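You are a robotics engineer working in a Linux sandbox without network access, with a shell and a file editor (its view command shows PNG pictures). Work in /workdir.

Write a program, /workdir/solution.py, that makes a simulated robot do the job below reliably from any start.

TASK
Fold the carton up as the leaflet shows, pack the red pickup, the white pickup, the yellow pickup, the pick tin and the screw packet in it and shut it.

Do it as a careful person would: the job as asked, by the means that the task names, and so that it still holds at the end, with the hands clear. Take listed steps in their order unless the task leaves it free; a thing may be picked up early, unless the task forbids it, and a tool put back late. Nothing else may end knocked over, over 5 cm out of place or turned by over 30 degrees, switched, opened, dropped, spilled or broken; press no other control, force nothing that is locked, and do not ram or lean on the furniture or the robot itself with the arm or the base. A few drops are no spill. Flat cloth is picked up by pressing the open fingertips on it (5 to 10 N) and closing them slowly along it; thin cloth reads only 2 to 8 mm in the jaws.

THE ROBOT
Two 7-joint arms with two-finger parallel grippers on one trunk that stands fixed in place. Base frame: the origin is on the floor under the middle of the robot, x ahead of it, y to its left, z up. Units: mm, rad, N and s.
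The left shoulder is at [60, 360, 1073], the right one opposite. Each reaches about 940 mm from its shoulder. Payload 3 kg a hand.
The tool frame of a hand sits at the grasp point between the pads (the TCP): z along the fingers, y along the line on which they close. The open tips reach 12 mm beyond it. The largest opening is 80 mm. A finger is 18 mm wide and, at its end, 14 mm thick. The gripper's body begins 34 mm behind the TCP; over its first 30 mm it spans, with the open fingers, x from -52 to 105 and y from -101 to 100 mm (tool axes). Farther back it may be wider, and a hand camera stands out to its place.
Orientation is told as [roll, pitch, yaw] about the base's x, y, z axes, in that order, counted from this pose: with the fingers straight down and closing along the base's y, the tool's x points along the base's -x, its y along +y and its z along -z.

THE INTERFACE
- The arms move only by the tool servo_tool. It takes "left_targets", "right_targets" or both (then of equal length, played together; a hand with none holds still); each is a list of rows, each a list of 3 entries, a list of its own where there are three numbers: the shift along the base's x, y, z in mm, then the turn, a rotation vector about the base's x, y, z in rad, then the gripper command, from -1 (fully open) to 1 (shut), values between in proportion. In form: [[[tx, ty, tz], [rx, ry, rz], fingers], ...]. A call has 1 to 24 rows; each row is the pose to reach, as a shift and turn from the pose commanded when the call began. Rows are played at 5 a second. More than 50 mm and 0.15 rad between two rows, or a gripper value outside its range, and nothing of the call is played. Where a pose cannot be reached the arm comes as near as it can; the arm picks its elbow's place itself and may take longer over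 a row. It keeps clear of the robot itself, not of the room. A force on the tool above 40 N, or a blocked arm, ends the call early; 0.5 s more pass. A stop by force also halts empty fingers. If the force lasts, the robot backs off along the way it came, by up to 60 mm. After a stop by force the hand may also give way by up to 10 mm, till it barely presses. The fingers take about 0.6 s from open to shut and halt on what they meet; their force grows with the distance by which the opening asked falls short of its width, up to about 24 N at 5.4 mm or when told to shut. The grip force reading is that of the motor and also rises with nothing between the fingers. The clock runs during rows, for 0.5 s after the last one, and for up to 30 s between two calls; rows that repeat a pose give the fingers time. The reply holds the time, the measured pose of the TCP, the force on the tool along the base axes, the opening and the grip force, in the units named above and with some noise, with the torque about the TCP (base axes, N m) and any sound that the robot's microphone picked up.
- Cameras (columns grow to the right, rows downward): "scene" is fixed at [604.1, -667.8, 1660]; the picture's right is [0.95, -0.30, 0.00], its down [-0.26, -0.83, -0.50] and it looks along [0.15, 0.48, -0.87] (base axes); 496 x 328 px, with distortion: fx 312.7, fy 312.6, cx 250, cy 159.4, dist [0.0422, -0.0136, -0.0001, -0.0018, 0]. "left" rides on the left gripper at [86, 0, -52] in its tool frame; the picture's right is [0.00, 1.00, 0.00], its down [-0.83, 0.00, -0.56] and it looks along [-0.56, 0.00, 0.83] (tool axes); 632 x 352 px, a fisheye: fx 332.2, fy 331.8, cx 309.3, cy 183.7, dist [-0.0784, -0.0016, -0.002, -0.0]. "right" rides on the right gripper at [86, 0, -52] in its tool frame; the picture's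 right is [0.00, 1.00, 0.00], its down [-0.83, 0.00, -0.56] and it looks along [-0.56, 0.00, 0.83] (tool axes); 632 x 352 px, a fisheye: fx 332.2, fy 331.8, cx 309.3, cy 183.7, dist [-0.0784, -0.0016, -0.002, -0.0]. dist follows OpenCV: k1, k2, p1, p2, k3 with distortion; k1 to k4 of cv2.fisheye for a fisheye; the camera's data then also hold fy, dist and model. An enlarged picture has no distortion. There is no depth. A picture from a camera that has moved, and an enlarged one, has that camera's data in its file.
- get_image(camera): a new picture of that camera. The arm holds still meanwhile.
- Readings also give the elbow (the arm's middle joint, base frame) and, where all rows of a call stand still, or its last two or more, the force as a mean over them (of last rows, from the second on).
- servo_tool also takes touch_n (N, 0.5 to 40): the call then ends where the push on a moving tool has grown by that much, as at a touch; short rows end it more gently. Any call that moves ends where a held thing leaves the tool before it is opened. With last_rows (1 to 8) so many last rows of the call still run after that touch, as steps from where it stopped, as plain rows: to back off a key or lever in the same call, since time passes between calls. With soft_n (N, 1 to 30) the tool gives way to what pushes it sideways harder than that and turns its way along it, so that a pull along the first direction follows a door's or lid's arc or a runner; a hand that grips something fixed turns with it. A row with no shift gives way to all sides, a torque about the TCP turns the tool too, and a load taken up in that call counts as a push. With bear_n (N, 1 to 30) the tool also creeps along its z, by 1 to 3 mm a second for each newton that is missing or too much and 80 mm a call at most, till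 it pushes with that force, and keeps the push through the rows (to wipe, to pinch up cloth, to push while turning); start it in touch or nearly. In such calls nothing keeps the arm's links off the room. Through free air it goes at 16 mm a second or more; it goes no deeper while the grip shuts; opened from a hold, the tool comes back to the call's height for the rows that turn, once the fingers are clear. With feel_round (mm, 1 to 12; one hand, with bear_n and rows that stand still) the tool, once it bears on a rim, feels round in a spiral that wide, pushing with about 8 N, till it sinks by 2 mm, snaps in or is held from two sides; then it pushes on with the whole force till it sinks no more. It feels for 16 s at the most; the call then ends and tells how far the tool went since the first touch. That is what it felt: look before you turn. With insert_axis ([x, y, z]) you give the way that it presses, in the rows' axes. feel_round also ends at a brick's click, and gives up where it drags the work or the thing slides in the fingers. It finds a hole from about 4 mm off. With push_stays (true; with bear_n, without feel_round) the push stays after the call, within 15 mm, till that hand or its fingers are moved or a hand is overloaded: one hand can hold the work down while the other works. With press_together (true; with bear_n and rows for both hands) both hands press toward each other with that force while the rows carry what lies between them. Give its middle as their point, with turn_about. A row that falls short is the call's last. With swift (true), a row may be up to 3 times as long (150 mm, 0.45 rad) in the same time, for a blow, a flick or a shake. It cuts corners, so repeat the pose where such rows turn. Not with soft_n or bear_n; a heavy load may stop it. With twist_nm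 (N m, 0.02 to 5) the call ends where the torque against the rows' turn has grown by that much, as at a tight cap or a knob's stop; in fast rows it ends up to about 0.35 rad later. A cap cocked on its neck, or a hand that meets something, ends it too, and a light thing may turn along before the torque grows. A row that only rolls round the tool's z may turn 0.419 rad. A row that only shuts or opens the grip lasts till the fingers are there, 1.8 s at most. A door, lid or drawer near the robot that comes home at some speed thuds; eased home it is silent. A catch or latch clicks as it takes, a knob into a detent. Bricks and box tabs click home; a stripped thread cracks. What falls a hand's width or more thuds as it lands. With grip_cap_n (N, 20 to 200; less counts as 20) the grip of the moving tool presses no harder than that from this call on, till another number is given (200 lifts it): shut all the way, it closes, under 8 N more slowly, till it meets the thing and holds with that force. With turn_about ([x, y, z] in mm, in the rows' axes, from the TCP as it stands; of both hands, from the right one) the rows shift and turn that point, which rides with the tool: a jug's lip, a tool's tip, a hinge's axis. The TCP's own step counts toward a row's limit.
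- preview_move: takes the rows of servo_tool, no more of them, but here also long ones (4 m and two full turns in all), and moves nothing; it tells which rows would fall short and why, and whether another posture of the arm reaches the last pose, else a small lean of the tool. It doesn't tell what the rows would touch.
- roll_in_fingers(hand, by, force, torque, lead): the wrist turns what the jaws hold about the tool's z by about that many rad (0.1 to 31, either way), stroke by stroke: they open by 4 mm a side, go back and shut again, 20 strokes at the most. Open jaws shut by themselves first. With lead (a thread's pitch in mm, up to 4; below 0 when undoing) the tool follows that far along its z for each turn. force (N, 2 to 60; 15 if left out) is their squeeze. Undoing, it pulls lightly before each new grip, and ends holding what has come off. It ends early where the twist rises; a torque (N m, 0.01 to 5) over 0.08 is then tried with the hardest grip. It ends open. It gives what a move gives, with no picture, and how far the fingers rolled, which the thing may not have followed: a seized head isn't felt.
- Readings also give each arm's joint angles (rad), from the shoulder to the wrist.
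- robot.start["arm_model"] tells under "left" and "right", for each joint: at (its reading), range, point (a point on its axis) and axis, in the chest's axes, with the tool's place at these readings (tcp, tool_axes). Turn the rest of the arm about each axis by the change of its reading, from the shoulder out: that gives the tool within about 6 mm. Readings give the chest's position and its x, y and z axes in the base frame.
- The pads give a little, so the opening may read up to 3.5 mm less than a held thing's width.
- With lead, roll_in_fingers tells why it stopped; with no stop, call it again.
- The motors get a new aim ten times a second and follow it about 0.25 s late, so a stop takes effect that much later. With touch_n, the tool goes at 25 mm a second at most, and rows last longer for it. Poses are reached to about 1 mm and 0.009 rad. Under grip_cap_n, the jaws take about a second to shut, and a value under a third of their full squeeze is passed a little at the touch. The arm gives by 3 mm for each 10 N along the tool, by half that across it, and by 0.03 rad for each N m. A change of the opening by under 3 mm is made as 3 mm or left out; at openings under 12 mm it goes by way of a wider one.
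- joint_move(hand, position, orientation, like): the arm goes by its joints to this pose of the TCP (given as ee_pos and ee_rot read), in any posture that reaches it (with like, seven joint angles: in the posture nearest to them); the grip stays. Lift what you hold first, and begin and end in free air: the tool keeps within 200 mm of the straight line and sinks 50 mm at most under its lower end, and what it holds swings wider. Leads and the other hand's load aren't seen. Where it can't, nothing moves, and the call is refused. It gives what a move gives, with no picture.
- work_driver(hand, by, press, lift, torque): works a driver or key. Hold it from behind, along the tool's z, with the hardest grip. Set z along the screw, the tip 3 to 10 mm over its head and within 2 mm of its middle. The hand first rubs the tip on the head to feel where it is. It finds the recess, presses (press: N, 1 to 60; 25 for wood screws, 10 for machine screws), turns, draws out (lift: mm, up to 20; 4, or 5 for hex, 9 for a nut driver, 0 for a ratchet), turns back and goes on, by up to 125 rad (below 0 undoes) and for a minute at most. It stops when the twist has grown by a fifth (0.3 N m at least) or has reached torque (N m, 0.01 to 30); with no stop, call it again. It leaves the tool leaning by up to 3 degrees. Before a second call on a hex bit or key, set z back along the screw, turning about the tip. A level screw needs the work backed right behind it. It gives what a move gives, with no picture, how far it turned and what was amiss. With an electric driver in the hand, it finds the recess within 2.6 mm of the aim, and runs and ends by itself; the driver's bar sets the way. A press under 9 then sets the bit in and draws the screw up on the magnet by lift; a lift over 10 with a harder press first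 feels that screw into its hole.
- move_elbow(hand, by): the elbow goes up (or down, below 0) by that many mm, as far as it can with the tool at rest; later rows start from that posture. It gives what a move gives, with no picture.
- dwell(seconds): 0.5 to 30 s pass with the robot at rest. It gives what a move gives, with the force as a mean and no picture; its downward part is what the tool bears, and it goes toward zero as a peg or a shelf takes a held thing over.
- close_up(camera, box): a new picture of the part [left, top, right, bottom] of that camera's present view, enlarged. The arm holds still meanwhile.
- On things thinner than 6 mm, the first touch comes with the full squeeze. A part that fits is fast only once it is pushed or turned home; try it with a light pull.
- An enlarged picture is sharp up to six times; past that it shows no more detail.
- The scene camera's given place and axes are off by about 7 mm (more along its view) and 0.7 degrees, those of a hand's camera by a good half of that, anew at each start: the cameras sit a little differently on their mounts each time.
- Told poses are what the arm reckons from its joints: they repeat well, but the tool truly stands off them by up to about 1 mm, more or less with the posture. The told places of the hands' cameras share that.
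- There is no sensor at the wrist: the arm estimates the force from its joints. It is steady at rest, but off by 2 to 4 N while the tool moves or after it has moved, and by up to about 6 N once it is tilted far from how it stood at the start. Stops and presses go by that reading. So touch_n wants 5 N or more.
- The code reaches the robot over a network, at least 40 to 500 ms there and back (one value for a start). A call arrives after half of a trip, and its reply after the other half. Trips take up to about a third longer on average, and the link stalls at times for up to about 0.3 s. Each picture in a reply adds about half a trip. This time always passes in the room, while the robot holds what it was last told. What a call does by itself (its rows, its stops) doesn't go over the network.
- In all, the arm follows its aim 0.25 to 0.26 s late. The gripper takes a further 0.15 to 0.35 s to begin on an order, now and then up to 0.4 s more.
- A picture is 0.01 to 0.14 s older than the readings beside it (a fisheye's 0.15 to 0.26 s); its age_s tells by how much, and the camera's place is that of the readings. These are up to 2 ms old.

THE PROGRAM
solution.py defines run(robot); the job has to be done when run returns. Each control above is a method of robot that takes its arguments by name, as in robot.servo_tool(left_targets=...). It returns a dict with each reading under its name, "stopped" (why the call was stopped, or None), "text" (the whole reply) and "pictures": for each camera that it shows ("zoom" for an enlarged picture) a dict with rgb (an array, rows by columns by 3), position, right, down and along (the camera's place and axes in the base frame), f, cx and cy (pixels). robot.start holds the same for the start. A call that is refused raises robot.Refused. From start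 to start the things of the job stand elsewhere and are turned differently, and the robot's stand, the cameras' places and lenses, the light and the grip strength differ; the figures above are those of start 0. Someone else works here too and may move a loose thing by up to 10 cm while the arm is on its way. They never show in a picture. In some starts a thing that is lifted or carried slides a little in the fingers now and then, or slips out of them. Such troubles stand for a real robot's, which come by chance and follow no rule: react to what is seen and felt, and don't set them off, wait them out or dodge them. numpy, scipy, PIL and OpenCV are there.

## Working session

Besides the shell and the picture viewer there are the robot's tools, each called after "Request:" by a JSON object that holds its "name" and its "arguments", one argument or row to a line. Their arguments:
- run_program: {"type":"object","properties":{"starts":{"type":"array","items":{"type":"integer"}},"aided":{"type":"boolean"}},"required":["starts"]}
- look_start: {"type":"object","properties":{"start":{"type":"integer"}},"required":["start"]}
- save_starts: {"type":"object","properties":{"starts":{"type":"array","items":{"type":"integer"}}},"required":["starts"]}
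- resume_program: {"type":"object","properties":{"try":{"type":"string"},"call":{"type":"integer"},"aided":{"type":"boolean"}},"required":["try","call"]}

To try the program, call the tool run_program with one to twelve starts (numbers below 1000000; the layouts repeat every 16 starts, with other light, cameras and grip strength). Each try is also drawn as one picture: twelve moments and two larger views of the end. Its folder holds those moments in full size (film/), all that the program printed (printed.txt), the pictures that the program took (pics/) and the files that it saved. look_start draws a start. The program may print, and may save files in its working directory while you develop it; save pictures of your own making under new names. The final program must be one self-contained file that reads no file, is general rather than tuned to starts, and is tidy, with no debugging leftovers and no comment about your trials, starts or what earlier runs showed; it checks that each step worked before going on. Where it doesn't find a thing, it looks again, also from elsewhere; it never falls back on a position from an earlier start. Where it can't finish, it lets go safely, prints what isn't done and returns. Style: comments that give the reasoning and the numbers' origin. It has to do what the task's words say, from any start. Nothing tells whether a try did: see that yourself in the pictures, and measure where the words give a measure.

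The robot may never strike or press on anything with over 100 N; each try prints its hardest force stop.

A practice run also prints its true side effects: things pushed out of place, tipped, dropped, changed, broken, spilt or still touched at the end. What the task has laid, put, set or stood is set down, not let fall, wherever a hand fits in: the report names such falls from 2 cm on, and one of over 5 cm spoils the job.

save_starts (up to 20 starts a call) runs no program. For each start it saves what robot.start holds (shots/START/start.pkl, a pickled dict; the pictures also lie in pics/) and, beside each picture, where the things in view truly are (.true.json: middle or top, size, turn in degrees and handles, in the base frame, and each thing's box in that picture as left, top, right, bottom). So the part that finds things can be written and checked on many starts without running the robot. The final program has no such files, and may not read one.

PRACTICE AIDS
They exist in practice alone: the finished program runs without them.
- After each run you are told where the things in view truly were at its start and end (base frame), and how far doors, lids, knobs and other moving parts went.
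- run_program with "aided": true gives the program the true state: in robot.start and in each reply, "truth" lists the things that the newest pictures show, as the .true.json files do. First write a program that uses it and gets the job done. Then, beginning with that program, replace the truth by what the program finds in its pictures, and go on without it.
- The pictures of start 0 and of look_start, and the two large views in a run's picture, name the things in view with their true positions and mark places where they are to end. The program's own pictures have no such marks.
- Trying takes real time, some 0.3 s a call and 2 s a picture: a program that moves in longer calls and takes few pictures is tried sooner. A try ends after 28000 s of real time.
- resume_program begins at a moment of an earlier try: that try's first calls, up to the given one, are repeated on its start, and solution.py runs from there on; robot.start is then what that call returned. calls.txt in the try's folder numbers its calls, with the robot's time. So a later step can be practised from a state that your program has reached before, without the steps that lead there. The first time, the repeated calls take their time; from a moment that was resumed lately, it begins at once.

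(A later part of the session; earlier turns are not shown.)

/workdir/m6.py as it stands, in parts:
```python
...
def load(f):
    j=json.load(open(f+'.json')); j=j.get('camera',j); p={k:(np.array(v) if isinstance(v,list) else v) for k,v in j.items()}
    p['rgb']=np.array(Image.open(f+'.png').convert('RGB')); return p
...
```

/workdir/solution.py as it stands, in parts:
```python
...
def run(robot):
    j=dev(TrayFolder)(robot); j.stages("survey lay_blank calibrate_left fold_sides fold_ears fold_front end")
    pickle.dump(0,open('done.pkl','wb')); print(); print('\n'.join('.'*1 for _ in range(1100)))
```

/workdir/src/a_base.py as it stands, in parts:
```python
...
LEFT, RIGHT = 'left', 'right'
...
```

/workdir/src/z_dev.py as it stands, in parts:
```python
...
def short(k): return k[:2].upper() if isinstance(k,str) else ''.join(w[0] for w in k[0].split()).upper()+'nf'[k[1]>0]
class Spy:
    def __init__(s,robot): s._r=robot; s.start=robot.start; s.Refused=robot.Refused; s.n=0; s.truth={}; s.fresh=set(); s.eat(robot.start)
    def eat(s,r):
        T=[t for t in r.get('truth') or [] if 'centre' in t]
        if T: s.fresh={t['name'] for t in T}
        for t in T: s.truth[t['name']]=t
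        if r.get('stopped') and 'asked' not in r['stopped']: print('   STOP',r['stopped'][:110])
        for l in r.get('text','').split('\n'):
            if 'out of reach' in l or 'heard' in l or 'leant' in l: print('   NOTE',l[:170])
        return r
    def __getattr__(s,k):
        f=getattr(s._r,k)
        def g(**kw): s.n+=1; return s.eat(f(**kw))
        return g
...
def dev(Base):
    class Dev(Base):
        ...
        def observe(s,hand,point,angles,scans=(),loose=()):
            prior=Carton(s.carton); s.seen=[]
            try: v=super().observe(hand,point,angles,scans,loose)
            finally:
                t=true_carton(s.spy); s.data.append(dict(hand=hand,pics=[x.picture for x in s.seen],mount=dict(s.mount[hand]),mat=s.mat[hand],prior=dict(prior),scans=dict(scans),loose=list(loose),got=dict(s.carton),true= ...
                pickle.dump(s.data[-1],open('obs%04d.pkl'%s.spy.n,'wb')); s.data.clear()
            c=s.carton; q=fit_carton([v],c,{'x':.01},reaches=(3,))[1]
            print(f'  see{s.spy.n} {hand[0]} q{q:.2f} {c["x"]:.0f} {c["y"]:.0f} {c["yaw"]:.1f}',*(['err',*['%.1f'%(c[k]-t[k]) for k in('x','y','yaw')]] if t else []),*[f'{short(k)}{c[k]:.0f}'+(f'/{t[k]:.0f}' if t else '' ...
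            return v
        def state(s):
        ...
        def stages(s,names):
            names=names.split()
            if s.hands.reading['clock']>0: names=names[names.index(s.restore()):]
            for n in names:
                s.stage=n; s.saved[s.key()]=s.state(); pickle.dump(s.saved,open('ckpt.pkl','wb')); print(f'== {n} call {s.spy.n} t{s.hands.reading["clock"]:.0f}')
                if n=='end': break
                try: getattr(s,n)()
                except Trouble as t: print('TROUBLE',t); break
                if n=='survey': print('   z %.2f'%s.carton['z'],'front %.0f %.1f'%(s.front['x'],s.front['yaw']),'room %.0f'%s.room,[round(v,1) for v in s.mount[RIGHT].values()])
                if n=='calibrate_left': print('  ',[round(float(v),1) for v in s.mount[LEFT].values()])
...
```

Request:
{"name": "run_program", "arguments": {
  "starts": [15,6,0],
  "aided": true
}}

```text
start 15: the program ran to its end; ended at 230 s after 101 calls; force stops 0; side effects: none; picture: runs/059_start15/film.png
truly, at the start (base frame, mm): carton middle [699.0, -320.0, 741.0], turned 163.0 degrees; red pickup middle [829.0, 22.0, 758.0], turned -86.0 degrees; carton inside top [699.0, -321.0, 743.0], turned 163.0 degrees; white pickup middle [771.0, 15.0, 758.0], turned -95.0 degrees; yellow pickup middle [713.0, 7.0, 758.0], turned -88.0 degrees; pick tin middle [640.0, 54.0, 757.0], turned -80.0 degrees; screw packet middle [639.0, -26.0, 757.0], turned -96.0 degrees; grey t-shirt middle [715.0, 306.0, 781.0], its own corners (two of the hem, then the upper outer ends) [[579.0, 350.0, 742.0], [715.0, 324.0, 741.0], [629.0, 229.0, 743.0], [645.0, 384.0, 741.0]], the middle of its top edge [854.0, 297.0, 749.0], 13% lying open; packing board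 middle [724.0, 13.0, 744.0], turned -90.0 degrees; carton right back ear middle [560.0, -393.0, 741.0], turned to 0.0 degrees (shut 90.0, open 0.0); carton right side middle [593.0, -287.0, 741.0], turned to 0.0 degrees (shut 90.0, open 0.0); carton right lid wing middle [538.0, -501.0, 741.0], turned to 0.0 degrees (shut 90.0, open 0.0); carton right front ear middle [626.0, -179.0, 741.0], turned to -0.0 degrees (shut 90.0, open 0.0); carton back wall middle [666.0, -426.0, 741.0], turned to -0.0 degrees (shut 90.0, open 0.0); carton inner wall middle [748.0, -160.0, 741.0], turned to 0.0 degrees (shut 90.0, open 0.0); carton lid middle [635.0, -527.0, 741.0], turned to -0.0 degrees (shut 90.0, open 0.0)
truly, at the end (base frame, mm): carton middle [596.0, -285.0, 742.0], turned 180.0 degrees; red pickup middle [829.0, 22.0, 758.0], turned -86.0 degrees; carton inside top [596.0, -287.0, 743.0], turned 180.0 degrees; white pickup middle [771.0, 15.0, 758.0], turned -95.0 degrees; yellow pickup middle [713.0, 7.0, 758.0], turned -88.0 degrees; pick tin middle [640.0, 54.0, 757.0], turned -80.0 degrees; screw packet middle [639.0, -26.0, 757.0], turned -96.0 degrees; carton inner wall middle [596.0, -118.0, 741.0], turned to 0.5 degrees (shut 90.0, open 0.0); carton wall top middle [596.0, -146.0, 742.0], turned to -0.1 degrees (shut 90.0, open 0.0); carton front wall middle [596.0, -174.0, 742.0], turned to -0.4 degrees (shut 90.0, open 0.0); carton left front ear middle [688.0, -173.0, 766.0], turned to -0.9 degrees (shut 90.0, open 0.0); carton right side middle [490.0, -285.0, 757.0], turned to 38.1 degrees (shut 90.0, open 0.0); carton right front ear middle [490.0, -172.0, 757.0], turned to 0.0 degrees (shut 90.0, open 0.0); carton right back ear middle [490.0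, -395.0, 757.0], turned to 0.0 degrees (shut 90.0, open 0.0); carton left side middle [687.0, -285.0, 766.0], turned to 78.5 degrees (shut 90.0, open 0.0); packing board middle [724.0, 13.0, 744.0], turned -90.0 degrees
truly, parts that move: carton right back ear turns from 90 (shut) to 0 (open) degrees: 0 at the start, 0 to 0 on the way, 0 at the end; carton right side turns from 90 (shut) to 0 (open) degrees: 0 at the start, 0 to 72.5 on the way, 38.1 at the end; carton right lid wing turns from 90 (shut) to 0 (open) degrees: 0 at the start, 0 to 0 on the way, 0 at the end; carton right front ear turns from 90 (shut) to 0 (open) degrees: -0 at the start, -0 to 0.1 on the way, 0 at the end; carton back wall turns from 90 (shut) to 0 (open) degrees: -0 at the start, -0.1 to -0 on the way, -0.1 at the end; carton inner wall turns from 90 (shut) to 0 (open) degrees: 0 at the start, 0 to 2.2 on the way, 0.5 at the end; carton lid turns from 90 (shut) to 0 (open) degrees: -0 at the start, -0 to -0 on the way, 0 at the end; carton front wall turns from 90 (shut) to 0 (open) degrees: -0 at the start, -3.8 to 0.1 on the way, -0.4 at the end
 other arm; short by 3.0 mm and 0.035 rad)
  see95 r q0.57 597 -285 -0.5 err 1.5 -0.4 -0.5 Sn-0/37
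   NOTE right hand out of reach, approached as far as the arm can: row 17 (row 17: the arm would meet the other arm; short by 3.0 mm and 0.035 rad)
TROUBLE folding a side up (a pose was out of reach)

.
.
.
.
.
.
.
.
.
.
.
.
.
.
.
.
.
.
.
.
.
.
.
.
.
.
.
.
.
.
.
.
.
.
.
.
.
.
.
.
.
.
.
.
.
.
.
.
.
.
.
.
.
.
.
.
.
.
.
.
.
.
.
.
.
.
.
.
.
.
.
.
.
.
.
.
.
.
.
.
.
.
.
.
.
.
.
.
.
.
.
.
.
.
.
.
.
.
.
.
.
.
.
.
.
.
.
.
.
.
.
.
.
.
.
.
.
.
.
.
.
.
.
.
.
.
.
.
.
.
.
.
.
.
.
.
.
.
.
.
.
.
.
.
.
.
.
.
.
.
.
.
.
.
.
.
.
.
.
.
.
.
.
.
.
.
.
.
.
.
.
.
.
.
.
.
.
.
.
.
.
.
.
.
.
.
.
.
.
.
.
.
.
.
.
.
.
.
.
.
.
.
.
.
.
.
.
.
.
.
.
.
.
.
.
.
.
.
.
.
.
.
.
.
.
.
.
.
.
.
.
.
.
.
.
.
.
.
.
.
.
.
.
.
.
.
.
.
.
.
.
.
.
.
.
.
.
.
.
.
.
.
.
.
.
.
.
.
.
.
.
.
.
.
.
.
.
.
.
.
.
.
.
.
.
.
.
.
.
.
.
.
.
.
.
.
.
.
.
.
.
.
.
.
.
.
.
.
.
.
.
.
.
.
.
.
.
.
.
.
.
.
.
.
.
.
.
.
.
.
.
.
.
.
.
.
.
.
.
.
.
.
.
.
.
.
.
.
.
.
.
.
.
.
.
.
.
.
.
.
.
.
.
.
.
.
.
.
.
.
.
.
.
.
.
.
.
.
.
.
.
.
.
.
.
.
.
.
.
.
.
.
.
.
.
.
.
.
.
.
.
.
.
.
.
.
.
.
.
.
.
.
.
.
.
.
.
.
.
.
.
.
.
.
.
.
.
.
.
.
.
.
.
.
.
.
.
.
.
.
.
.
.
.
.
.
.
.
.
.
.
.
.
.
.
.
.
.
.
.
.
.
.
.
.
.
.
.
.
.
.
.
.
.
.
.
.
.
.
.
.
.
.
.
.
.
.
.
.
.
.
.
.
.
.
.
.
.
.
.
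.
.
.
.
.
.
.
.
.
.
.
.
.
.
.
.
.
.
.
.
.
.
.
.
.
.
.
.
.
.
.
.
.
.
.
.
.
.
.
.
.
.
.
.
.
.
.
.
.
.
.
.
.
.
.
.
.
.
.
.
.
.
.
.
.
.
.
.
.
.
.
.
.
.
.
.
.
.
.
.
.
.
.
.
.
.
.
.
.
.
.
.
.
.
.
.
.
.
.
.
.
.
.
.
.
.
.
.
.
.
.
.
.
.
.
.
.
.
.
.
.
.
.
.
.
.
.
.
.
.
.
.
.
.
.
.
.
.
.
.
.
.
.
.
.
.
.
.
.
.
.
.
.
.
.
.
.
.
.
.
.
.
.
.
.
.
.
.
.
.
.
.
.
.
.
.
.
.
.
.
.
.
.
.
.
.
.
.
.
.
.
.
.
.
.
.
.
.
.
.
.
.
.
.
.
.
.
.
.
.
.
.
.
.
.
.
.
.
.
.
.
.
.
.
.
.
.
.
.
.
.
.
.
.
.
.
.
.
.
.
.
.
.
.
.
.
.
.
.
.
.
.
.
.
.
.
.
.
.
.
.
.
.
.
.
.
.
.
.
.
.
.
.
.
.
.
.
.
.
.
.
.
.
.
.
.
.
.
.
.
.
.
.
.
.
.
.
.
.
.
.
.
.
.
.
.
.
.
.
.
.
.
.
.
.
.
.
.
.
.
.
.
.
.
.
.
.
.
.
.
.
.
.
.
.
.
.
.
.
.
.
.
.
.
.
.
.
.
.
.
.
.
.
.
.
.
.
.
.
.
.
.
.
.
.
.
.
.
.
.
.
.
.
.
.
.
.
.
.
.
.
.
.
.
.
.
.
.
.
.
.
.
.
.
.
.
.
.
.
.
.
.
.
.
.
.
.
.
.
.
.
.
.
.
.
.
.
.
.
.
.
.
.
.
.
.
.
.
.
.
.
.
.
.
.
.
.
.
.
.
.
.
.
.
.
.
.
.
.
.
.
.
.
.
.
.
.
.
.
.
.
.
.
.
.
.
.
.
.
.
.
.
.
.
.
.
.
.
.
.
.
.
.
.
.
.
.
.
.
.
.
.
.
.
.
.
.
.
.
.
.
.
.
.
.
.
.
.
.
.
.
.
.
.
.
.
.
.
.
.
.
.
.
.
.
.
.
.
.
.
.
.
.
.
.
.
.
.
.
.
.
.
.
.
.
.
.
.
.
.
.
.
.
.
.
.
.
.
.
.
.
.
.
.
.
.
.
.
.
.
.
.
.
.
.
.
.
.
.
.
.
.
.
.
.
.
.
.
.
.
.
.
.
.
.
.
.
.
.
.

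start 6: the program ran to its end; ended at 256 s after 102 calls; force stops 0; side effects: none; picture: runs/059_start6/film.png
truly, at the start (base frame, mm): carton middle [697.0, -191.0, 741.0], turned -150.0 degrees; red pickup middle [822.0, 212.0, 758.0], turned -70.0 degrees; carton inside top [697.0, -192.0, 743.0], turned -150.0 degrees; white pickup middle [769.0, 189.0, 758.0], turned -79.0 degrees; yellow pickup middle [715.0, 165.0, 758.0], turned -72.0 degrees; pick tin middle [631.0, 190.0, 757.0], turned -64.0 degrees; screw packet middle [653.0, 113.0, 757.0], turned -80.0 degrees; carton right side middle [601.0, -247.0, 741.0], turned to 0.0 degrees (shut 90.0, open 0.0); carton right back ear middle [657.0, -342.0, 741.0], turned to 0.0 degrees (shut 90.0, open 0.0); carton back wall middle [753.0, -287.0, 741.0], turned to -0.0 degrees (shut 90.0, open 0.0); carton right front ear middle [544.0, -150.0, 741.0], turned to -0.0 degrees (shut 90.0, open 0.0); carton right lid wing middle [721.0, -432.0, 741.0], turned to 0.0 degrees (shut 90.0, open 0.0); carton front wall middle [640.0, -95.0, 741.0], turned to -0.0 degrees (shut 90.0, open 0.0); carton lid middle [806.0, -378.0, 741.0], turned to 0.0 degrees (shut 90.0, open 0.0); carton wall top middle [626.0, -71.0, 741.0], turned to -0.0 degrees (shut 90.0, open 0.0); carton left side middle [792.0, -134.0, 741.0], turned to 0.0 degrees (shut 90.0, open 0.0)
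truly, at the end (base frame, mm): carton middle [595.0, -219.0, 742.0], turned -180.0 degrees; red pickup middle [822.0, 212.0, 758.0], turned -70.0 degrees; carton inside top [595.0, -221.0, 743.0], turned -180.0 degrees; white pickup middle [769.0, 189.0, 758.0], turned -79.0 degrees; yellow pickup middle [715.0, 165.0, 758.0], turned -72.0 degrees; pick tin middle [631.0, 190.0, 757.0], turned -64.0 degrees; screw packet middle [653.0, 113.0, 757.0], turned -80.0 degrees; carton inner wall middle [594.0, -53.0, 742.0], turned to 0.4 degrees (shut 90.0, open 0.0); carton wall top middle [594.0, -80.0, 742.0], turned to -0.2 degrees (shut 90.0, open 0.0); carton front wall middle [594.0, -108.0, 742.0], turned to -0.3 degrees (shut 90.0, open 0.0); carton left front ear middle [686.0, -106.0, 766.0], turned to -0.9 degrees (shut 90.0, open 0.0); carton right side middle [489.0, -220.0, 758.0], turned to 40.4 degrees (shut 90.0, open 0.0); carton right front ear middle [489.0, -108.0, 758.0], turned to -0.0 degrees (shut 90.0, open 0.0); carton right back ear middle [490.0, -331.0, 757.0], turned to 0.0 degrees (shut 90.0, open 0.0); carton left side middle [686.0, -219.0, 766.0], turned to 78.6 degrees (shut 90.0, open 0.0); carton back wall middle [595.0, -331.0, 742.0], turned to -0.1 degrees (shut 90.0, open 0.0)
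truly, parts that move: carton right side turns from 90 (shut) to 0 (open) degrees: 0 at the start, 0 to 75.3 on the way, 40.4 at the end; carton right back ear turns from 90 (shut) to 0 (open) degrees: 0 at the start, 0 to 0 on the way, 0 at the end; carton back wall turns from 90 (shut) to 0 (open) degrees: -0 at the start, -1.5 to 0.1 on the way, -0.1 at the end; carton right front ear turns from 90 (shut) to 0 (open) degrees: -0 at the start, -0 to -0 on the way, -0 at the end; carton right lid wing turns from 90 (shut) to 0 (open) degrees: 0 at the start, 0 to 0 on the way, 0 at the end; carton front wall turns from 90 (shut) to 0 (open) degrees: -0 at the start, -1.6 to 0.1 on the way, -0.3 at the end; carton lid turns from 90 (shut) to 0 (open) degrees: 0 at the start, 0 to 0 on the way, 0 at the end; carton wall top turns from 90 (shut) to 0 (open) degrees: -0 at the start, -0.6 to 0.8 on the way, -0.2 at the end
t hand out of reach, approached as far as the arm can: row 19 (row 19: the arm would meet the other arm; short by 6.0 mm and 0.07 rad)
   NOTE the right forearm leant on something, up to 5 N
   NOTE the right forearm leant on something, up to 6 N
TROUBLE folding a side up (a pose was out of reach)

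.
.
.
.
.
.
.
.
.
.
.
.
.
.
.
.
.
.
.
.
.
.
.
.
.
.
.
.
.
.
.
.
.
.
.
.
.
.
.
.
.
.
.
.
.
.
.
.
.
.
.
.
.
.
.
.
.
.
.
.
.
.
.
.
.
.
.
.
.
.
.
.
.
.
.
.
.
.
.
.
.
.
.
.
.
.
.
.
.
.
.
.
.
.
.
.
.
.
.
.
.
.
.
.
.
.
.
.
.
.
.
.
.
.
.
.
.
.
.
.
.
.
.
.
.
.
.
.
.
.
.
.
.
.
.
.
.
.
.
.
.
.
.
.
.
.
.
.
.
.
.
.
.
.
.
.
.
.
.
.
.
.
.
.
.
.
.
.
.
.
.
.
.
.
.
.
.
.
.
.
.
.
.
.
.
.
.
.
.
.
.
.
.
.
.
.
.
.
.
.
.
.
.
.
.
.
.
.
.
.
.
.
.
.
.
.
.
.
.
.
.
.
.
.
.
.
.
.
.
.
.
.
.
.
.
.
.
.
.
.
.
.
.
.
.
.
.
.
.
.
.
.
.
.
.
.
.
.
.
.
.
.
.
.
.
.
.
.
.
.
.
.
.
.
.
.
.
.
.
.
.
.
.
.
.
.
.
.
.
.
.
.
.
.
.
.
.
.
.
.
.
.
.
.
.
.
.
.
.
.
.
.
.
.
.
.
.
.
.
.
.
.
.
.
.
.
.
.
.
.
.
.
.
.
.
.
.
.
.
.
.
.
.
.
.
.
.
.
.
.
.
.
.
.
.
.
.
.
.
.
.
.
.
.
.
.
.
.
.
.
.
.
.
.
.
.
.
.
.
.
.
.
.
.
.
.
.
.
.
.
.
.
.
.
.
.
.
.
.
.
.
.
.
.
.
.
.
.
.
.
.
.
.
.
.
.
.
.
.
.
.
.
.
.
.
.
.
.
.
.
.
.
.
.
.
.
.
.
.
.
.
.
.
.
.
.
.
.
.
.
.
.
.
.
.
.
.
.
.
.
.
.
.
.
.
.
.
.
.
.
.
.
.
.
.
.
.
.
.
.
.
.
.
.
.
.
.
.
.
.
.
.
.
.
.
.
.
.
.
.
.
.
.
.
.
.
.
.
.
.
.
.
.
.
.
.
.
.
.
.
.
.
.
.
.
.
.
.
.
.
.
.
.
.
.
.
.
.
.
.
.
.
.
.
.
.
.
.
.
.
.
.
.
.
.
.
.
.
.
.
.
.
.
.
.
.
.
.
.
.
.
.
.
.
.
.
.
.
.
.
.
.
.
.
.
.
.
.
.
.
.
.
.
.
.
.
.
.
.
.
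.
.
.
.
.
.
.
.
.
.
.
.
.
.
.
.
.
.
.
.
.
.
.
.
.
.
.
.
.
.
.
.
.
.
.
.
.
.
.
.
.
.
.
.
.
.
.
.
.
.
.
.
.
.
.
.
.
.
.
.
.
.
.
.
.
.
.
.
.
.
.
.
.
.
.
.
.
.
.
.
.
.
.
.
.
.
.
.
.
.
.
.
.
.
.
.
.
.
.
.
.
.
.
.
.
.
.
.
.
.
.
.
.
.
.
.
.
.
.
.
.
.
.
.
.
.
.
.
.
.
.
.
.
.
.
.
.
.
.
.
.
.
.
.
.
.
.
.
.
.
.
.
.
.
.
.
.
.
.
.
.
.
.
.
.
.
.
.
.
.
.
.
.
.
.
.
.
.
.
.
.
.
.
.
.
.
.
.
.
.
.
.
.
.
.
.
.
.
.
.
.
.
.
.
.
.
.
.
.
.
.
.
.
.
.
.
.
.
.
.
.
.
.
.
.
.
.
.
.
.
.
.
.
.
.
.
.
.
.
.
.
.
.
.
.
.
.
.
.
.
.
.
.
.
.
.
.
.
.
.
.
.
.
.
.
.
.
.
.
.
.
.
.
.
.
.
.
.
.
.
.
.
.
.
.
.
.
.
.
.
.
.
.
.
.
.
.
.
.
.
.
.
.
.
.
.
.
.
.
.
.
.
.
.
.
.
.
.
.
.
.
.
.
.
.
.
.
.
.
.
.
.
.
.
.
.
.
.
.
.
.
.
.
.
.
.
.
.
.
.
.
.
.
.
.
.
.
.
.
.
.
.
.
.
.
.
.
.
.
.
.
.
.
.
.
.
.
.
.
.
.
.
.
.
.
.
.
.
.
.
.
.
.
.
.
.
.
.
.
.
.
.
.
.
.
.
.
.
.
.
.
.
.
.
.
.
.
.
.
.
.
.
.
.
.
.
.
.
.
.
.
.
.
.
.
.
.
.
.
.
.
.
.
.
.
.
.
.
.
.
.
.
.
.
.
.
.
.
.
.
.
.
.
.
.
.
.
.
.
.
.
.
.
.
.
.
.
.
.
.
.
.
.
.
.
.
.
.
.
.
.
.
.
.
.
.
.
.
.
.

start 0: the program ran to its end; ended at 230 s after 101 calls; force stops 0; side effects: none; picture: runs/059_start0/film.png
truly, at the start (base frame, mm): carton middle [710.0, -218.0, 741.0], turned -169.0 degrees; red pickup middle [886.0, 119.0, 758.0], turned -84.0 degrees; carton inside top [711.0, -220.0, 743.0], turned -169.0 degrees; white pickup middle [829.0, 109.0, 758.0], turned -93.0 degrees; yellow pickup middle [771.0, 100.0, 758.0], turned -86.0 degrees; pick tin middle [696.0, 144.0, 757.0], turned -78.0 degrees; screw packet middle [698.0, 64.0, 757.0], turned -94.0 degrees; carton right side middle [601.0, -239.0, 741.0], turned to 0.0 degrees (shut 90.0, open 0.0); carton right front ear middle [580.0, -128.0, 741.0], turned to -0.0 degrees (shut 90.0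, open 0.0); carton right back ear middle [622.0, -348.0, 741.0], turned to 0.0 degrees (shut 90.0, open 0.0); grey t-shirt middle [715.0, 356.0, 781.0], its own corners (two of the hem, then the upper outer ends) [[579.0, 400.0, 742.0], [715.0, 374.0, 741.0], [629.0, 279.0, 743.0], [645.0, 434.0, 741.0]], the middle of its top edge [854.0, 347.0, 749.0], 13% lying open; carton front wall middle [690.0, -109.0, 741.0], turned to -0.0 degrees (shut 90.0, open 0.0); carton wall top middle [685.0, -82.0, 741.0], turned to -0.0 degrees (shut 90.0, open 0.0); carton back wall middle [731.0, -328.0, 741.0], turned to -0.0 degrees (shut 90.0, open 0.0); carton right lid wing middle [652.0, -454.0, 741.0], turned to 0.0 degrees (shut 90.0, open 0.0); carton inner wall middle [680.0, -55.0, 741.0], turned to -0.0 degrees (shut 90.0, open 0.0)
truly, at the end (base frame, mm): carton middle [596.0, -225.0, 742.0], turned -180.0 degrees; red pickup middle [886.0, 119.0, 758.0], turned -84.0 degrees; carton inside top [596.0, -227.0, 743.0], turned -180.0 degrees; white pickup middle [829.0, 109.0, 758.0], turned -93.0 degrees; yellow pickup middle [771.0, 100.0, 758.0], turned -86.0 degrees; pick tin middle [696.0, 144.0, 757.0], turned -78.0 degrees; screw packet middle [698.0, 64.0, 757.0], turned -94.0 degrees; carton inner wall middle [595.0, -58.0, 741.0], turned to 0.2 degrees (shut 90.0, open 0.0); carton wall top middle [595.0, -86.0, 742.0], turned to -0.0 degrees (shut 90.0, open 0.0); carton front wall middle [596.0, -114.0, 742.0], turned to -0.2 degrees (shut 90.0, open 0.0); carton right side middle [490.0, -225.0, 757.0], turned to 38.3 degrees (shut 90.0, open 0.0); carton left front ear middle [688.0, -112.0, 766.0], turned to -0.9 degrees (shut 90.0, open 0.0);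 carton right front ear middle [490.0, -113.0, 757.0], turned to 0.0 degrees (shut 90.0, open 0.0); carton right back ear middle [491.0, -336.0, 757.0], turned to 0.0 degrees (shut 90.0, open 0.0); carton left side middle [688.0, -225.0, 766.0], turned to 77.9 degrees (shut 90.0, open 0.0); carton back wall middle [597.0, -336.0, 742.0], turned to 0.1 degrees (shut 90.0, open 0.0)
truly, parts that move: carton right side turns from 90 (shut) to 0 (open) degrees: 0 at the start, 0 to 75.5 on the way, 38.3 at the end; carton right front ear turns from 90 (shut) to 0 (open) degrees: -0 at the start, -0 to -0 on the way, 0 at the end; carton right back ear turns from 90 (shut) to 0 (open) degrees: 0 at the start, 0 to 0 on the way, 0 at the end; carton front wall turns from 90 (shut) to 0 (open) degrees: -0 at the start, -3.1 to 0.1 on the way, -0.2 at the end; carton wall top turns from 90 (shut) to 0 (open) degrees: -0 at the start, -0.6 to 1.3 on the way, -0 at the end; carton back wall turns from 90 (shut) to 0 (open) degrees: -0 at the start, -1.7 to 0.1 on the way, 0.1 at the end; carton right lid wing turns from 90 (shut) to 0 (open) degrees: 0 at the start, 0 to 0 on the way, 0 at the end; carton inner wall turns from 90 (shut) to 0 (open) degrees: -0 at the start, -0 to 2 on the way, 0.2 at the end
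 other arm; short by 5.0 mm and 0.052 rad)
  see95 r q0.63 596 -225 -0.0 err -0.2 1.0 -0.0 Sn16/38
   NOTE right hand out of reach, approached as far as the arm can: row 11 (row 11: the arm would meet the other arm; short by 4.0 mm and 0.052 rad)
TROUBLE folding a side up (a pose was out of reach)

.
.
.
.
.
.
.
.
.
.
.
.
.
.
.
.
.
.
.
.
.
.
.
.
.
.
.
.
.
.
.
.
.
.
.
.
.
.
.
.
.
.
.
.
.
.
.
.
.
.
.
.
.
.
.
.
.
.
.
.
.
.
.
.
.
.
.
.
.
.
.
.
.
.
.
.
.
.
.
.
.
.
.
.
.
.
.
.
.
.
.
.
.
.
.
.
.
.
.
.
.
.
.
.
.
.
.
.
.
.
.
.
.
.
.
.
.
.
.
.
.
.
.
.
.
.
.
.
.
.
.
.
.
.
.
.
.
.
.
.
.
.
.
.
.
.
.
.
.
.
.
.
.
.
.
.
.
.
.
.
.
.
.
.
.
.
.
.
.
.
.
.
.
.
.
.
.
.
.
.
.
.
.
.
.
.
.
.
.
.
.
.
.
.
.
.
.
.
.
.
.
.
.
.
.
.
.
.
.
.
.
.
.
.
.
.
.
.
.
.
.
.
.
.
.
.
.
.
.
.
.
.
.
.
.
.
.
.
.
.
.
.
.
.
.
.
.
.
.
.
.
.
.
.
.
.
.
.
.
.
.
.
.
.
.
.
.
.
.
.
.
.
.
.
.
.
.
.
.
.
.
.
.
.
.
.
.
.
.
.
.
.
.
.
.
.
.
.
.
.
.
.
.
.
.
.
.
.
.
.
.
.
.
.
.
.
.
.
.
.
.
.
.
.
.
.
.
.
.
.
.
.
.
.
.
.
.
.
.
.
.
.
.
.
.
.
.
.
.
.
.
.
.
.
.
.
.
.
.
.
.
.
.
.
.
.
.
.
.
.
.
.
.
.
.
.
.
.
.
.
.
.
.
.
.
.
.
.
.
.
.
.
.
.
.
.
.
.
.
.
.
.
.
.
.
.
.
.
.
.
.
.
.
.
.
.
.
.
.
.
.
.
.
.
.
.
.
.
.
.
.
.
.
.
.
.
.
.
.
.
.
.
.
.
.
.
.
.
.
.
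.
.
.
.
.
.
.
.
.
.
.
.
.
.
.
.
.
.
.
.
.
.
.
.
.
.
.
.
.
.
.
.
.
.
.
.
.
.
.
.
.
.
.
.
.
.
.
.
.
.
.
.
.
.
.
.
.
.
.
.
.
.
.
.
.
.
.
.
.
.
.
.
.
.
.
.
.
.
.
.
.
.
.
.
.
.
.
.
.
.
.
.
.
.
.
.
.
.
.
.
.
.
.
.
.
.
.
.
.
.
.
.
.
.
.
.
.
.
.
.
.
.
.
.
.
.
.
.
.
.
.
.
.
.
.
.
.
.
.
.
.
.
.
.
.
.
.
.
.
.
.
.
.
.
.
.
.
.
.
.
.
.
.
.
.
.
.
.
.
.
.
.
.
.
.
.
.
.
.
.
.
.
.
.
.
.
.
.
.
.
.
.
.
.
.
.
.
.
.
.
.
.
.
.
.
.
.
.
.
.
.
.
.
.
.
.
.
.
.
.
.
.
.
.
.
.
.
.
.
.
.
.
.
.
.
.
.
.
.
.
.
.
.
.
.
.
.
.
.
.
.
.
.
.
.
.
.
.
.
.
.
.
.
.
.
.
.
.
.
.
.
.
.
.
.
.
.
.
.
.
.
.
.
.
.
.
.
.
.
.
.
.
.
.
.
.
.
.
.
.
.
.
.
.
.
.
.
.
.
.
.
.
.
.
.
.
.
.
.
.
.
.
.
.
.
.
.
.
.
.
.
.
.
.
.
.
.
.
.
.
.
.
.
.
.
.
.
.
.
.
.
.
.
.
.
.
.
.
.
.
.
.
.
.
.
.
.
.
.
.
.
.
.
.
.
.
.
.
.
.
.
.
.
.
.
.
.
.
.
.
.
.
.
.
.
.
.
.
.
.
.
.
.
.
.
.
.
.
.
.
.
.
.
.
.
.
.
.
.
.
.
.
.
.
.
.
.
.
.
.
.
.
.
.
.
.
.
.
.
.
.
.
.
.
.
.
.
.
.
.
.
.
.
.
.
.
.
.
.
.
.
.
.
.
.
.
.
.
.
.
.
.
.
.
.
.
.
.
.
.
.
.
.
.
.
.
.
.
.
.
.
.
.
.
.
.
.
.
.
.
.
.
.
.
.
.
.
.
.
.
.
.
.
.
.
.
.
.
.
.
.
.
.
.
.
.
.
.
.
.
.
.
.
.
.
.
.
.
.
.
.
.
.
.
.
.
.
.
.
.
.
.
.
.
.
.
.
.
.
.
.
.
.
.
.
.
.
.
.
.
.
.
.
.
.
.
.
.
.
.
.
.
.
.
.
.
.
.
.
.
.
.
.
.
.
.
.
.
.
.
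.
.
.
.
.
.
.
.
.
.
.
.
.
.
.
.
.
.
.
.
.
.
.
.
.
.
.
.
.
.
.
.
.
.
.
.
.
.
.
.
.
.
.
.
.
.
.
.
.
.
```

```bash
cd /workdir; sed -i "s/print(); print('\\\\n'.join('.'\*1 for _ in range(1100)))/print('-'*2400)/" mk; cat mk; cat > pr.sh <<'E'
#!/bin/bash
# pr.sh [from-pattern] [width] : logs of the newest run(s)
n=$(ls -d /workdir/runs/* | tail -1 | xargs basename | cut -c1-3); n=${R:-$n}
for d in /workdir/runs/${n}_start${S:-*}; do echo "## $(basename $d)"; grep -v '^[.-]*$' $d/printed.txt | sed -n "/${1:-.}/,\$p" | cut -c1-${2:-150}; done
E
./pr.sh
```

```text
#!/bin/bash
# mk Class "stages"
cd /workdir; cat src/[a-x]_*.py src/z_dev.py > solution.py
cat >> solution.py <<F
def run(robot):
    j=dev($1)(robot); j.stages("$2")
    pickle.dump(0,open('done.pkl','wb')); print('-'*2400)
F
## 059_start0
== survey call 0 t0
   z 740.95 front 532 -0.4 room 20 [np.float64(1.4), np.float64(5.8), np.float64(-3.7), np.float64(-0.2), np.float64(-0.1), np.float64(0.1)]
== lay_blank call 17 t36
  see20 r q1.00 711 -218 10.5 err 0.2 0.2 -0.5
  see25 r q0.98 668 -224 8.6 err 0.9 1.1 -0.4
  see30 r q0.93 654 -225 0.4 err 0.8 0.7 -0.6
  see35 r q0.94 594 -224 -0.6 err 1.1 0.5 -0.6
== calibrate_left call 35 t75
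   [-2.3, -3.5, -6.0, 0.0, -0.0, 0.0]
== fold_sides call 45 t94
  see50 r q0.72 593 -225 -0.6 err 0.2 0.5 -0.6
  see56 r q0.72 591 -226 -1.1 err -0.0 0.3 -0.1 Sf14/11
  see63 r q0.90 591 -224 -1.1 err 0.0 1.5 -0.1 Sf11/11
  see70 r q0.93 591 -225 -1.4 err 1.2 1.0 -0.4 Sf79/78
  see73 r q0.90 590 -225 -1.4 err 0.2 0.6 -0.4 Sn-1/0
   NOTE right hand out of reach, approached as far as the arm can: row 18 (row 18: the arm would meet the other arm; short by 3.0 mm and 0.035 rad)
  see84 r q0.62 595 -225 -0.2 err 0.0 0.7 -0.2 Sn6/32
   NOTE right hand out of reach, approached as far as the arm can: row 14 (row 14: the arm would meet the other arm; short by 5.0 mm and 0.052 rad)
  see95 r q0.63 596 -225 -0.0 err -0.2 1.0 -0.0 Sn16/38
   NOTE right hand out of reach, approached as far as the arm can: row 11 (row 11: the arm would meet the other arm; short by 4.0 mm and 0.052 rad)
TROUBLE folding a side up (a pose was out of reach)
## 059_start15
== survey call 0 t0
   z 741.15 front 535 -0.8 room -68 [np.float64(-2.9), np.float64(-0.5), np.float64(-2.0), np.float64(-0.0), np.float64(-0.4), np.float64(0.0)]
== lay_blank call 17 t34
  see20 r q0.91 700 -320 -17.5 err 1.0 -0.1 -0.5
  see25 r q0.95 632 -315 -3.0 err 1.4 -0.9 -0.0
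  see30 r q0.94 633 -286 -1.6 err 1.4 -0.3 -0.6
  see35 r q0.95 594 -284 -1.6 err 0.7 0.0 -0.6
== calibrate_left call 35 t76
   [1.2, 2.0, 14.9, -0.0, -0.0, 0.3]
== fold_sides call 45 t94
  see50 r q0.74 592 -283 -1.8 err -0.6 0.9 -0.8
  see56 r q0.75 589 -284 -1.9 err -0.6 0.8 -0.9 Sf21/21
  see63 r q0.93 591 -284 -1.9 err 0.6 0.5 -0.9 Sf20/21
  see70 r q0.88 590 -285 -1.9 err 1.5 0.2 0.1 Sf80/79
  see73 r q0.91 590 -285 -1.9 err 1.4 0.1 0.1 Sn-0/0
   NOTE right hand out of reach, approached as far as the arm can: row 18 (row 18: the arm would meet the other arm; short by 6.0 mm and 0.07 rad)
  see84 r q0.55 596 -285 -0.7 err 2.2 -0.4 -0.7 Sn-0/30
   NOTE right hand out of reach, approached as far as the arm can: row 17 (row 17: the arm would meet the other arm; short by 3.0 mm and 0.035 rad)
  see95 r q0.57 597 -285 -0.5 err 1.5 -0.4 -0.5 Sn-0/37
   NOTE right hand out of reach, approached as far as the arm can: row 17 (row 17: the arm would meet the other arm; short by 3.0 mm and 0.035 rad)
TROUBLE folding a side up (a pose was out of reach)
## 059_start6
== survey call 0 t0
   z 740.75 front 531 0.0 room 62 [np.float64(2.6), np.float64(-0.5), np.float64(-2.6), np.float64(0.1), np.float64(0.1), np.float64(-0.3)]
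== lay_blank call 17 t38
  see20 r q0.92 697 -190 30.4 err 0.1 1.2 0.4
  see25 r q0.99 658 -210 26.1 err -0.2 0.5 0.1
  see31 r q0.96 625 -219 5.6 err -0.2 0.4 0.6
  see36 r q0.94 594 -218 0.4 err 0.5 0.3 0.4
== calibrate_left call 36 t83
   [4.3, 1.7, 1.3, -0.2, 0.3, 0.3]
== fold_sides call 46 t105
  see51 r q0.76 593 -218 0.3 err -0.0 -0.1 0.3
  see57 r q0.76 591 -219 -0.3 err 1.0 -0.1 -0.3 Sf17/17
  see64 r q0.94 591 -219 -0.2 err -0.5 0.1 -0.2 Sf15/17
  see71 r q0.90 590 -221 -0.5 err 0.2 -0.8 0.5 Sf81/79
  see74 r q0.89 590 -221 -0.5 err 0.2 -0.6 0.5 Sn-0/0
   NOTE right hand out of reach, approached as far as the arm can: row 19 (row 19: the arm would meet the other arm; short by 6.0 mm and 0.07 rad)
  see85 r q0.56 594 -222 0.5 err 0.2 -2.5 0.5 Sn0/34
   NOTE right hand out of reach, approached as far as the arm can: row 17 (row 17: the arm would meet the other arm; short by 3.0 mm and 0.035 rad)
  see96 r q0.57 595 -222 0.5 err 0.5 -2.5 0.5 Sn0/38
   NOTE right hand out of reach, approached as far as the arm can: row 19 (row 19: the arm would meet the other arm; short by 6.0 mm and 0.07 rad)
   NOTE the right forearm leant on something, up to 5 N
   NOTE the right forearm leant on something, up to 6 N
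TROUBLE folding a side up (a pose was out of reach)
```

View /workdir/runs/059_start6/film.png

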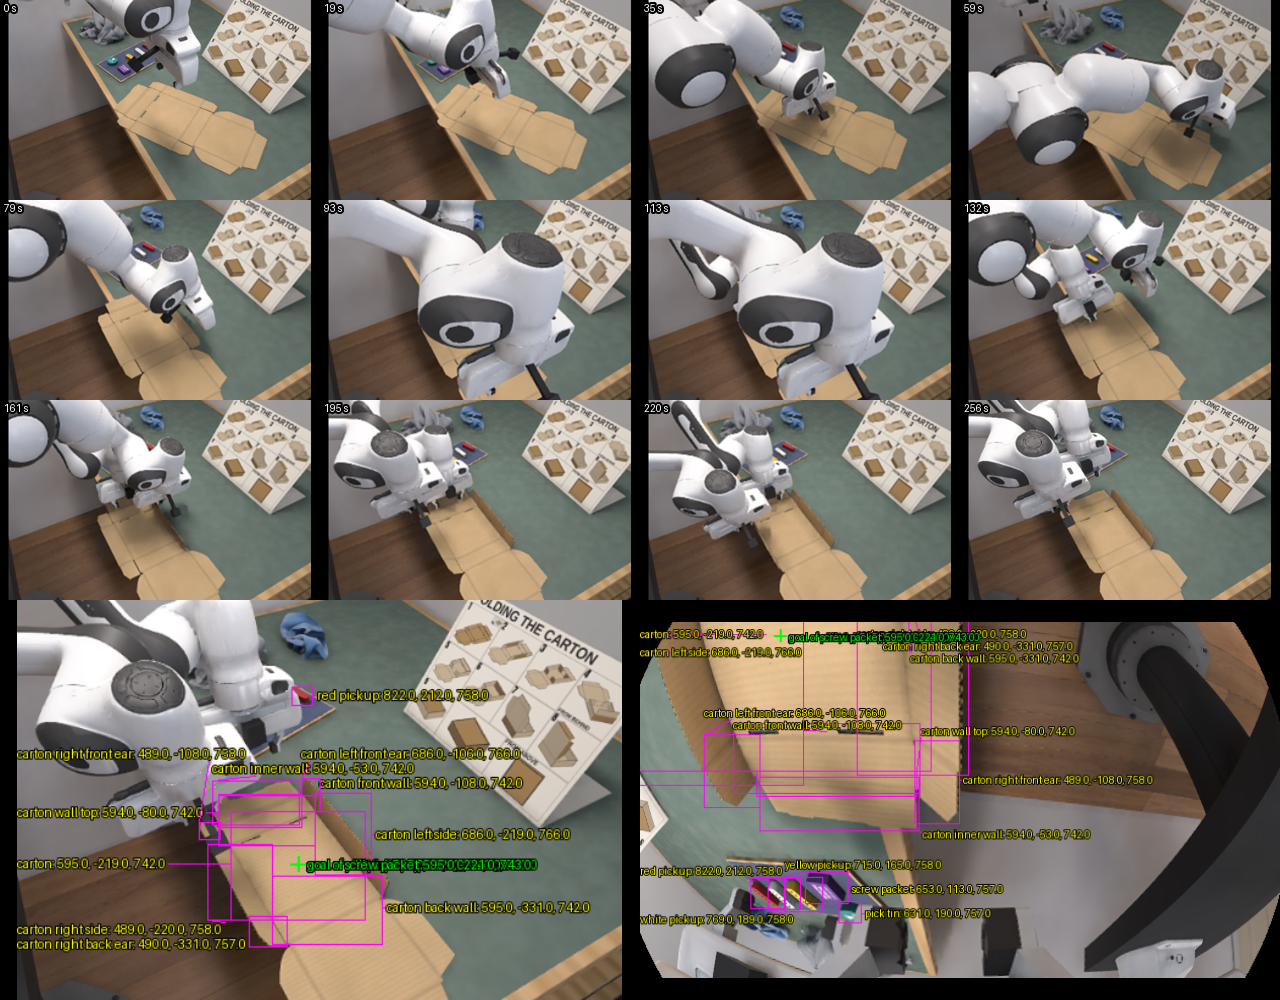

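```bash
cd /workdir; ls runs/059_start6 runs/059_start6/film; sed -n 74,90p runs/059_start6/calls.txt | cut -c1-250; cat p1.py | head -70
```

```text
runs/059_start6:
calls.txt
ckpt.pkl
done.pkl
film
film.png
obs0020.pkl
obs0025.pkl
obs0031.pkl
obs0036.pkl
obs0051.pkl
obs0057.pkl
obs0064.pkl
obs0071.pkl
obs0074.pkl
obs0085.pkl
obs0096.pkl
pics
printed.txt
solution.py

runs/059_start6/film:
00_0s.png
01_19s.png
02_35s.png
03_59s.png
04_79s.png
05_93s.png
06_113s.png
07_132s.png
08_161s.png
09_195s.png
10_220s.png
11_256s.png
74 178.7 s get_image
75 183.2 s servo_tool
76 189.5 s servo_tool
77 192.2 s servo_tool
78 194.8 s servo_tool
79 197.0 s servo_tool
80 199.7 s servo_tool
81 201.7 s servo_tool
82 205.1 s servo_tool
83 207.9 s servo_tool
84 209.3 s servo_tool
85 209.7 s get_image
86 213.5 s servo_tool
87 218.2 s servo_tool
88 220.3 s servo_tool
89 223.2 s servo_tool
90 225.3 s servo_tool
SH={L:A(60,360,0),Rt:A(60,-360,0)}
UP=A(0,0,1)
def unit(v): return v/np.linalg.norm(v)
def corner(R,toward,w=0):
    """offset from the TCP of the fingertip corner that leads in a direction"""
    P=np.array([R@A(x,y*(w/2+13.6),12.6) for x in(-9,9) for y in(-1,1)]); s=P@toward
    return P[s>s.max()-.3].mean(0)
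def hold(b,h,q,R,w,F,rise=15):
    p=q-corner(R,-UP,w)
    b.go(h,A(*p[:2],max(p[2]+rise,b.p[h][2])),R,G(w)); b.go(h,p+UP*5,v=30)
    d=F*.6; o=unit((p-SH[h])*A(1,1,0))*.25
    b.go(h,p-(UP+o)*d,v=2); s2(b,h,'hold')
def free(b,h,dz=70):
    r=b.last; p=A(*r[h+'_ee_pos']); b.play({h:[(p,),(p+UP*4,)]},v=5); b.go(h,p+UP*dz)
def d2(u,phi): return u*cos(phi)+UP*sin(phi)
def arc(H,u,Lf,R,phi,s,pre):
    lean=math.degrees(math.asin(R[:,2]@u))
    q=H+UP*1.5+Lf*d2(u,phi)-s*d2(u,max(phi,90+lean))+1.5*d2(u,phi-90)
    q=q+(d2(u,phi+90) if phi>90 else -u)*pre
    return q-corner(R,-u-.5*UP)
def lift(b,h,H,u,Lf,R,f1,pre,s=0,f0=0):
    p=arc(H,u,Lf,R,f0,s,-6)
    b.go(h,p+UP*70,R,1); b.go(h,p+UP*6,v=30); b.go(h,p-UP*.9,v=1.5)
    b.play({h:[(arc(H,u,Lf,R,f0,s+.7,pre),),(None,),(None,)]},v=2); s2(b,h,'push')
    b.play({h:[(arc(H,u,Lf,R,x,s+max(0,x-25)*.12,pre*min(1,1.3-x/90)),) for x in np.linspace(f0,f1,10)[1:]]},v=2.5); s2(b,h,f'{f1:.0f}')
    b.go(h,b.p[h]+u*30+UP*5,v=6); b.go(h,b.p[h]+UP*50); s2(b,h,'rest')
def over(b,h,H,u,Lf,R,f0,f1):
    p=arc(H,u,Lf,R,f0,9,-8)
    b.go(h,p+UP*60,R,1); b.go(h,p,v=20)
    b.play({h:[(arc(H,u,Lf,R,x,9,2),) for x in np.linspace(f0,f1,14)]},v=5); b.note(b.r.dwell(seconds=3)); s2(b,h,f'{f1:.0f}')
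    b.play({h:[(arc(H,u,Lf,R,x,9,0),) for x in np.linspace(f1,f1-75,6)]},v=10)
    b.go(h,b.p[h]+UP*50+u*5); s2(b,h,'rest')
def view(b):
    c,C,W=frame(b) if b.truth.get('carton') else (A(720,-200,740),0,0)
    b.go(Rt,A(c[0]+30,c[1],960),ori(0,10,0)); b.look(Rt); return frame(b)
def shove(b,P,n,goal,R):
    """two open fingers on the edge point P (carton frame), pushing along n till the carton stands at goal with yaw 0"""
    c,C,W=frame(b)
    def at(c,C,back=0):
        Q=C@R; o=corner(Q,C@n-.5*UP,80); o[2]=corner(Q,-UP,80)[2]
        return c+C@(P-n*back)+UP*.5-o,Q
    p,Q=at(c,C,12)
    b.go(Rt,p+UP*70,Q,-1); b.go(Rt,p+UP*6,v=30); b.go(Rt,p,v=2); b.go(Rt,at(c,C)[0],v=5)
    b.play({Rt:[at(A(*goal,740),np.eye(3))]},v=8,w=.03)
    b.go(Rt,b.p[Rt]-8*n+UP*70); s2(b,Rt,'shoved')
def sides(b,F=146):
    c,C,W=frame(b); X=C[:,0]
    hold(b,L,W(-35,70,3),C@ori(-90,-8,18),0,22)
    c,C,W=frame(b)
    lift(b,Rt,W(86.5,62,0),X,49,C@ori(180,0,-15),62,9)
    free(b,L,30)
    b.go(Rt,W(125,20,110),C@ori(90,0,-15),1)
    hold(b,L,W(0,160,3),C@ori(-90,0,8),80,22)
    for sg,n in((1,'left'),(-1,'right')):
        b.go(Rt,W(sg*125,40,110),C@ori(90,0,-15),1); b.look(Rt)
        c,C,W=frame(b)
        over(b,Rt,W(sg*86.5,55,0),sg*C[:,0],49,C@ori(90,0,-15),b.truth[f'carton {n} side']['now'],F)
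def ear(b,h,R,sg,fy,F,z):
    c,C,W=frame(b)
    d=lambda t:C@A(-sg*sin(t),fy*cos(t),0)
    lo=corner(R,-UP)[2]
    P=np.array([R@A(x,y,zz) for x in(-9,9) for y in(-13.6,13.6) for zz in(-5,12.6)])
    def at(t,pre=0):
        n=d(t+90); k=np.exp(P@n/1.5); o=(P*k[:,None]).sum(0)/k.sum(); o=o+n*((P@n).max()-o@n)
        p=W(sg*91,fy*83,0)+d(t)*np.interp(t,[40,90,140],[45,33,38])+n*(pre-1.5)-o; p[2]=740+z+np.interp(t,[40,100],[-8,4])-lo; return p
    b.go(h,at(0,-14)+UP*(70-z),R,1); b.go(h,at(0,-14),v=20)
    b.play({h:[(at(t),) for t in np.linspace(0,80,11)]},v=7); s2(b,h,'80')
    b.play({h:[(at(t),) for t in np.linspace(80,F,9)]},v=7)
    b.note(b.r.dwell(seconds=3)); s2(b,h,'dw')
    b.play({h:[(at(t),) for t in np.linspace(F,62,7)]},v=10); b.go(h,b.p[h]+UP*(70-z)); s2(b,h,'rest')
```

```bash
cd /workdir; python - <<'E'
import re
s=open('src/z_dev.py').read()
s=s.replace("""print('   NOTE',l[:170])
""","""print('   NOTE',l[:170].replace('out of reach, approached as far as the arm can','short'),*([qs(r)] if 'reach' in l else []))
""")
s=s.replace("class Spy:","def qs(r): return ' '.join(h[0].upper()+'['+' '.join('%.1f'%v for v in r[h+'_joint angles'])+']' for h in(LEFT,RIGHT))\nclass Spy:")
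s=s.replace("for k in [*scans,*loose]])\n","for k in [*scans,*loose]],*([qs(s.hands.reading)] if QS else []))\n")
s=s.replace("TN={","QS=1\nTN={",1)
s=s.replace("[round(v,1) for v in s.mount[RIGHT].values()]","[round(float(v),1) for v in s.mount[RIGHT].values()]")
open('src/z_dev.py','w').write(s)
E
./mk TrayFolder "survey lay_blank calibrate_left fold_sides fold_ears fold_front end"; python -c "
import pickle;d=pickle.load(open('shots/0/start.pkl','rb'));print(d['arm_model']['right'])"
```

```text
{'at': [0.14416, -0.29356, 0.13456, 2.54905, 0.05009, 0.88453, 0.24068], 'range': [[-2.86234, 2.86234], [-1.72788, 1.72788], [-2.86234, 2.86234], [0.10472, 3.03687], [-2.86234, 2.86234], [-0.57596, 3.12414], [-3.64774, 2.07694]], 'point': [[60.0, -360.0, 0.0], [60.0, -360.0, 0.0], [-30.5, -373.1, 302.5], [45.3, -350.9, 326.1], [383.5, -263.5, 146.5], [383.5, -263.5, 146.5], [468.9, -242.5, 39.5]], 'axis': [[0.0, 0.0, 1.0], [-0.1436, 0.9896, 0.0], [-0.2864, -0.0416, 0.9572], [-0.2693, 0.9623, -0.0388], [0.7511, 0.1847, -0.6338], [-0.2388, 0.9711, 0.0], [-0.0002, -0.0001, -1.0]], 'slides': [False, False, False, False, False, False, False], 'tcp': [468.9, -242.5, -60.5], 'tool_axes': [[-1.0, -0.0004, 0.0002], [-0.0004, 1.0, -0.0001], [-0.0002, -0.0001, -1.0]]}
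```

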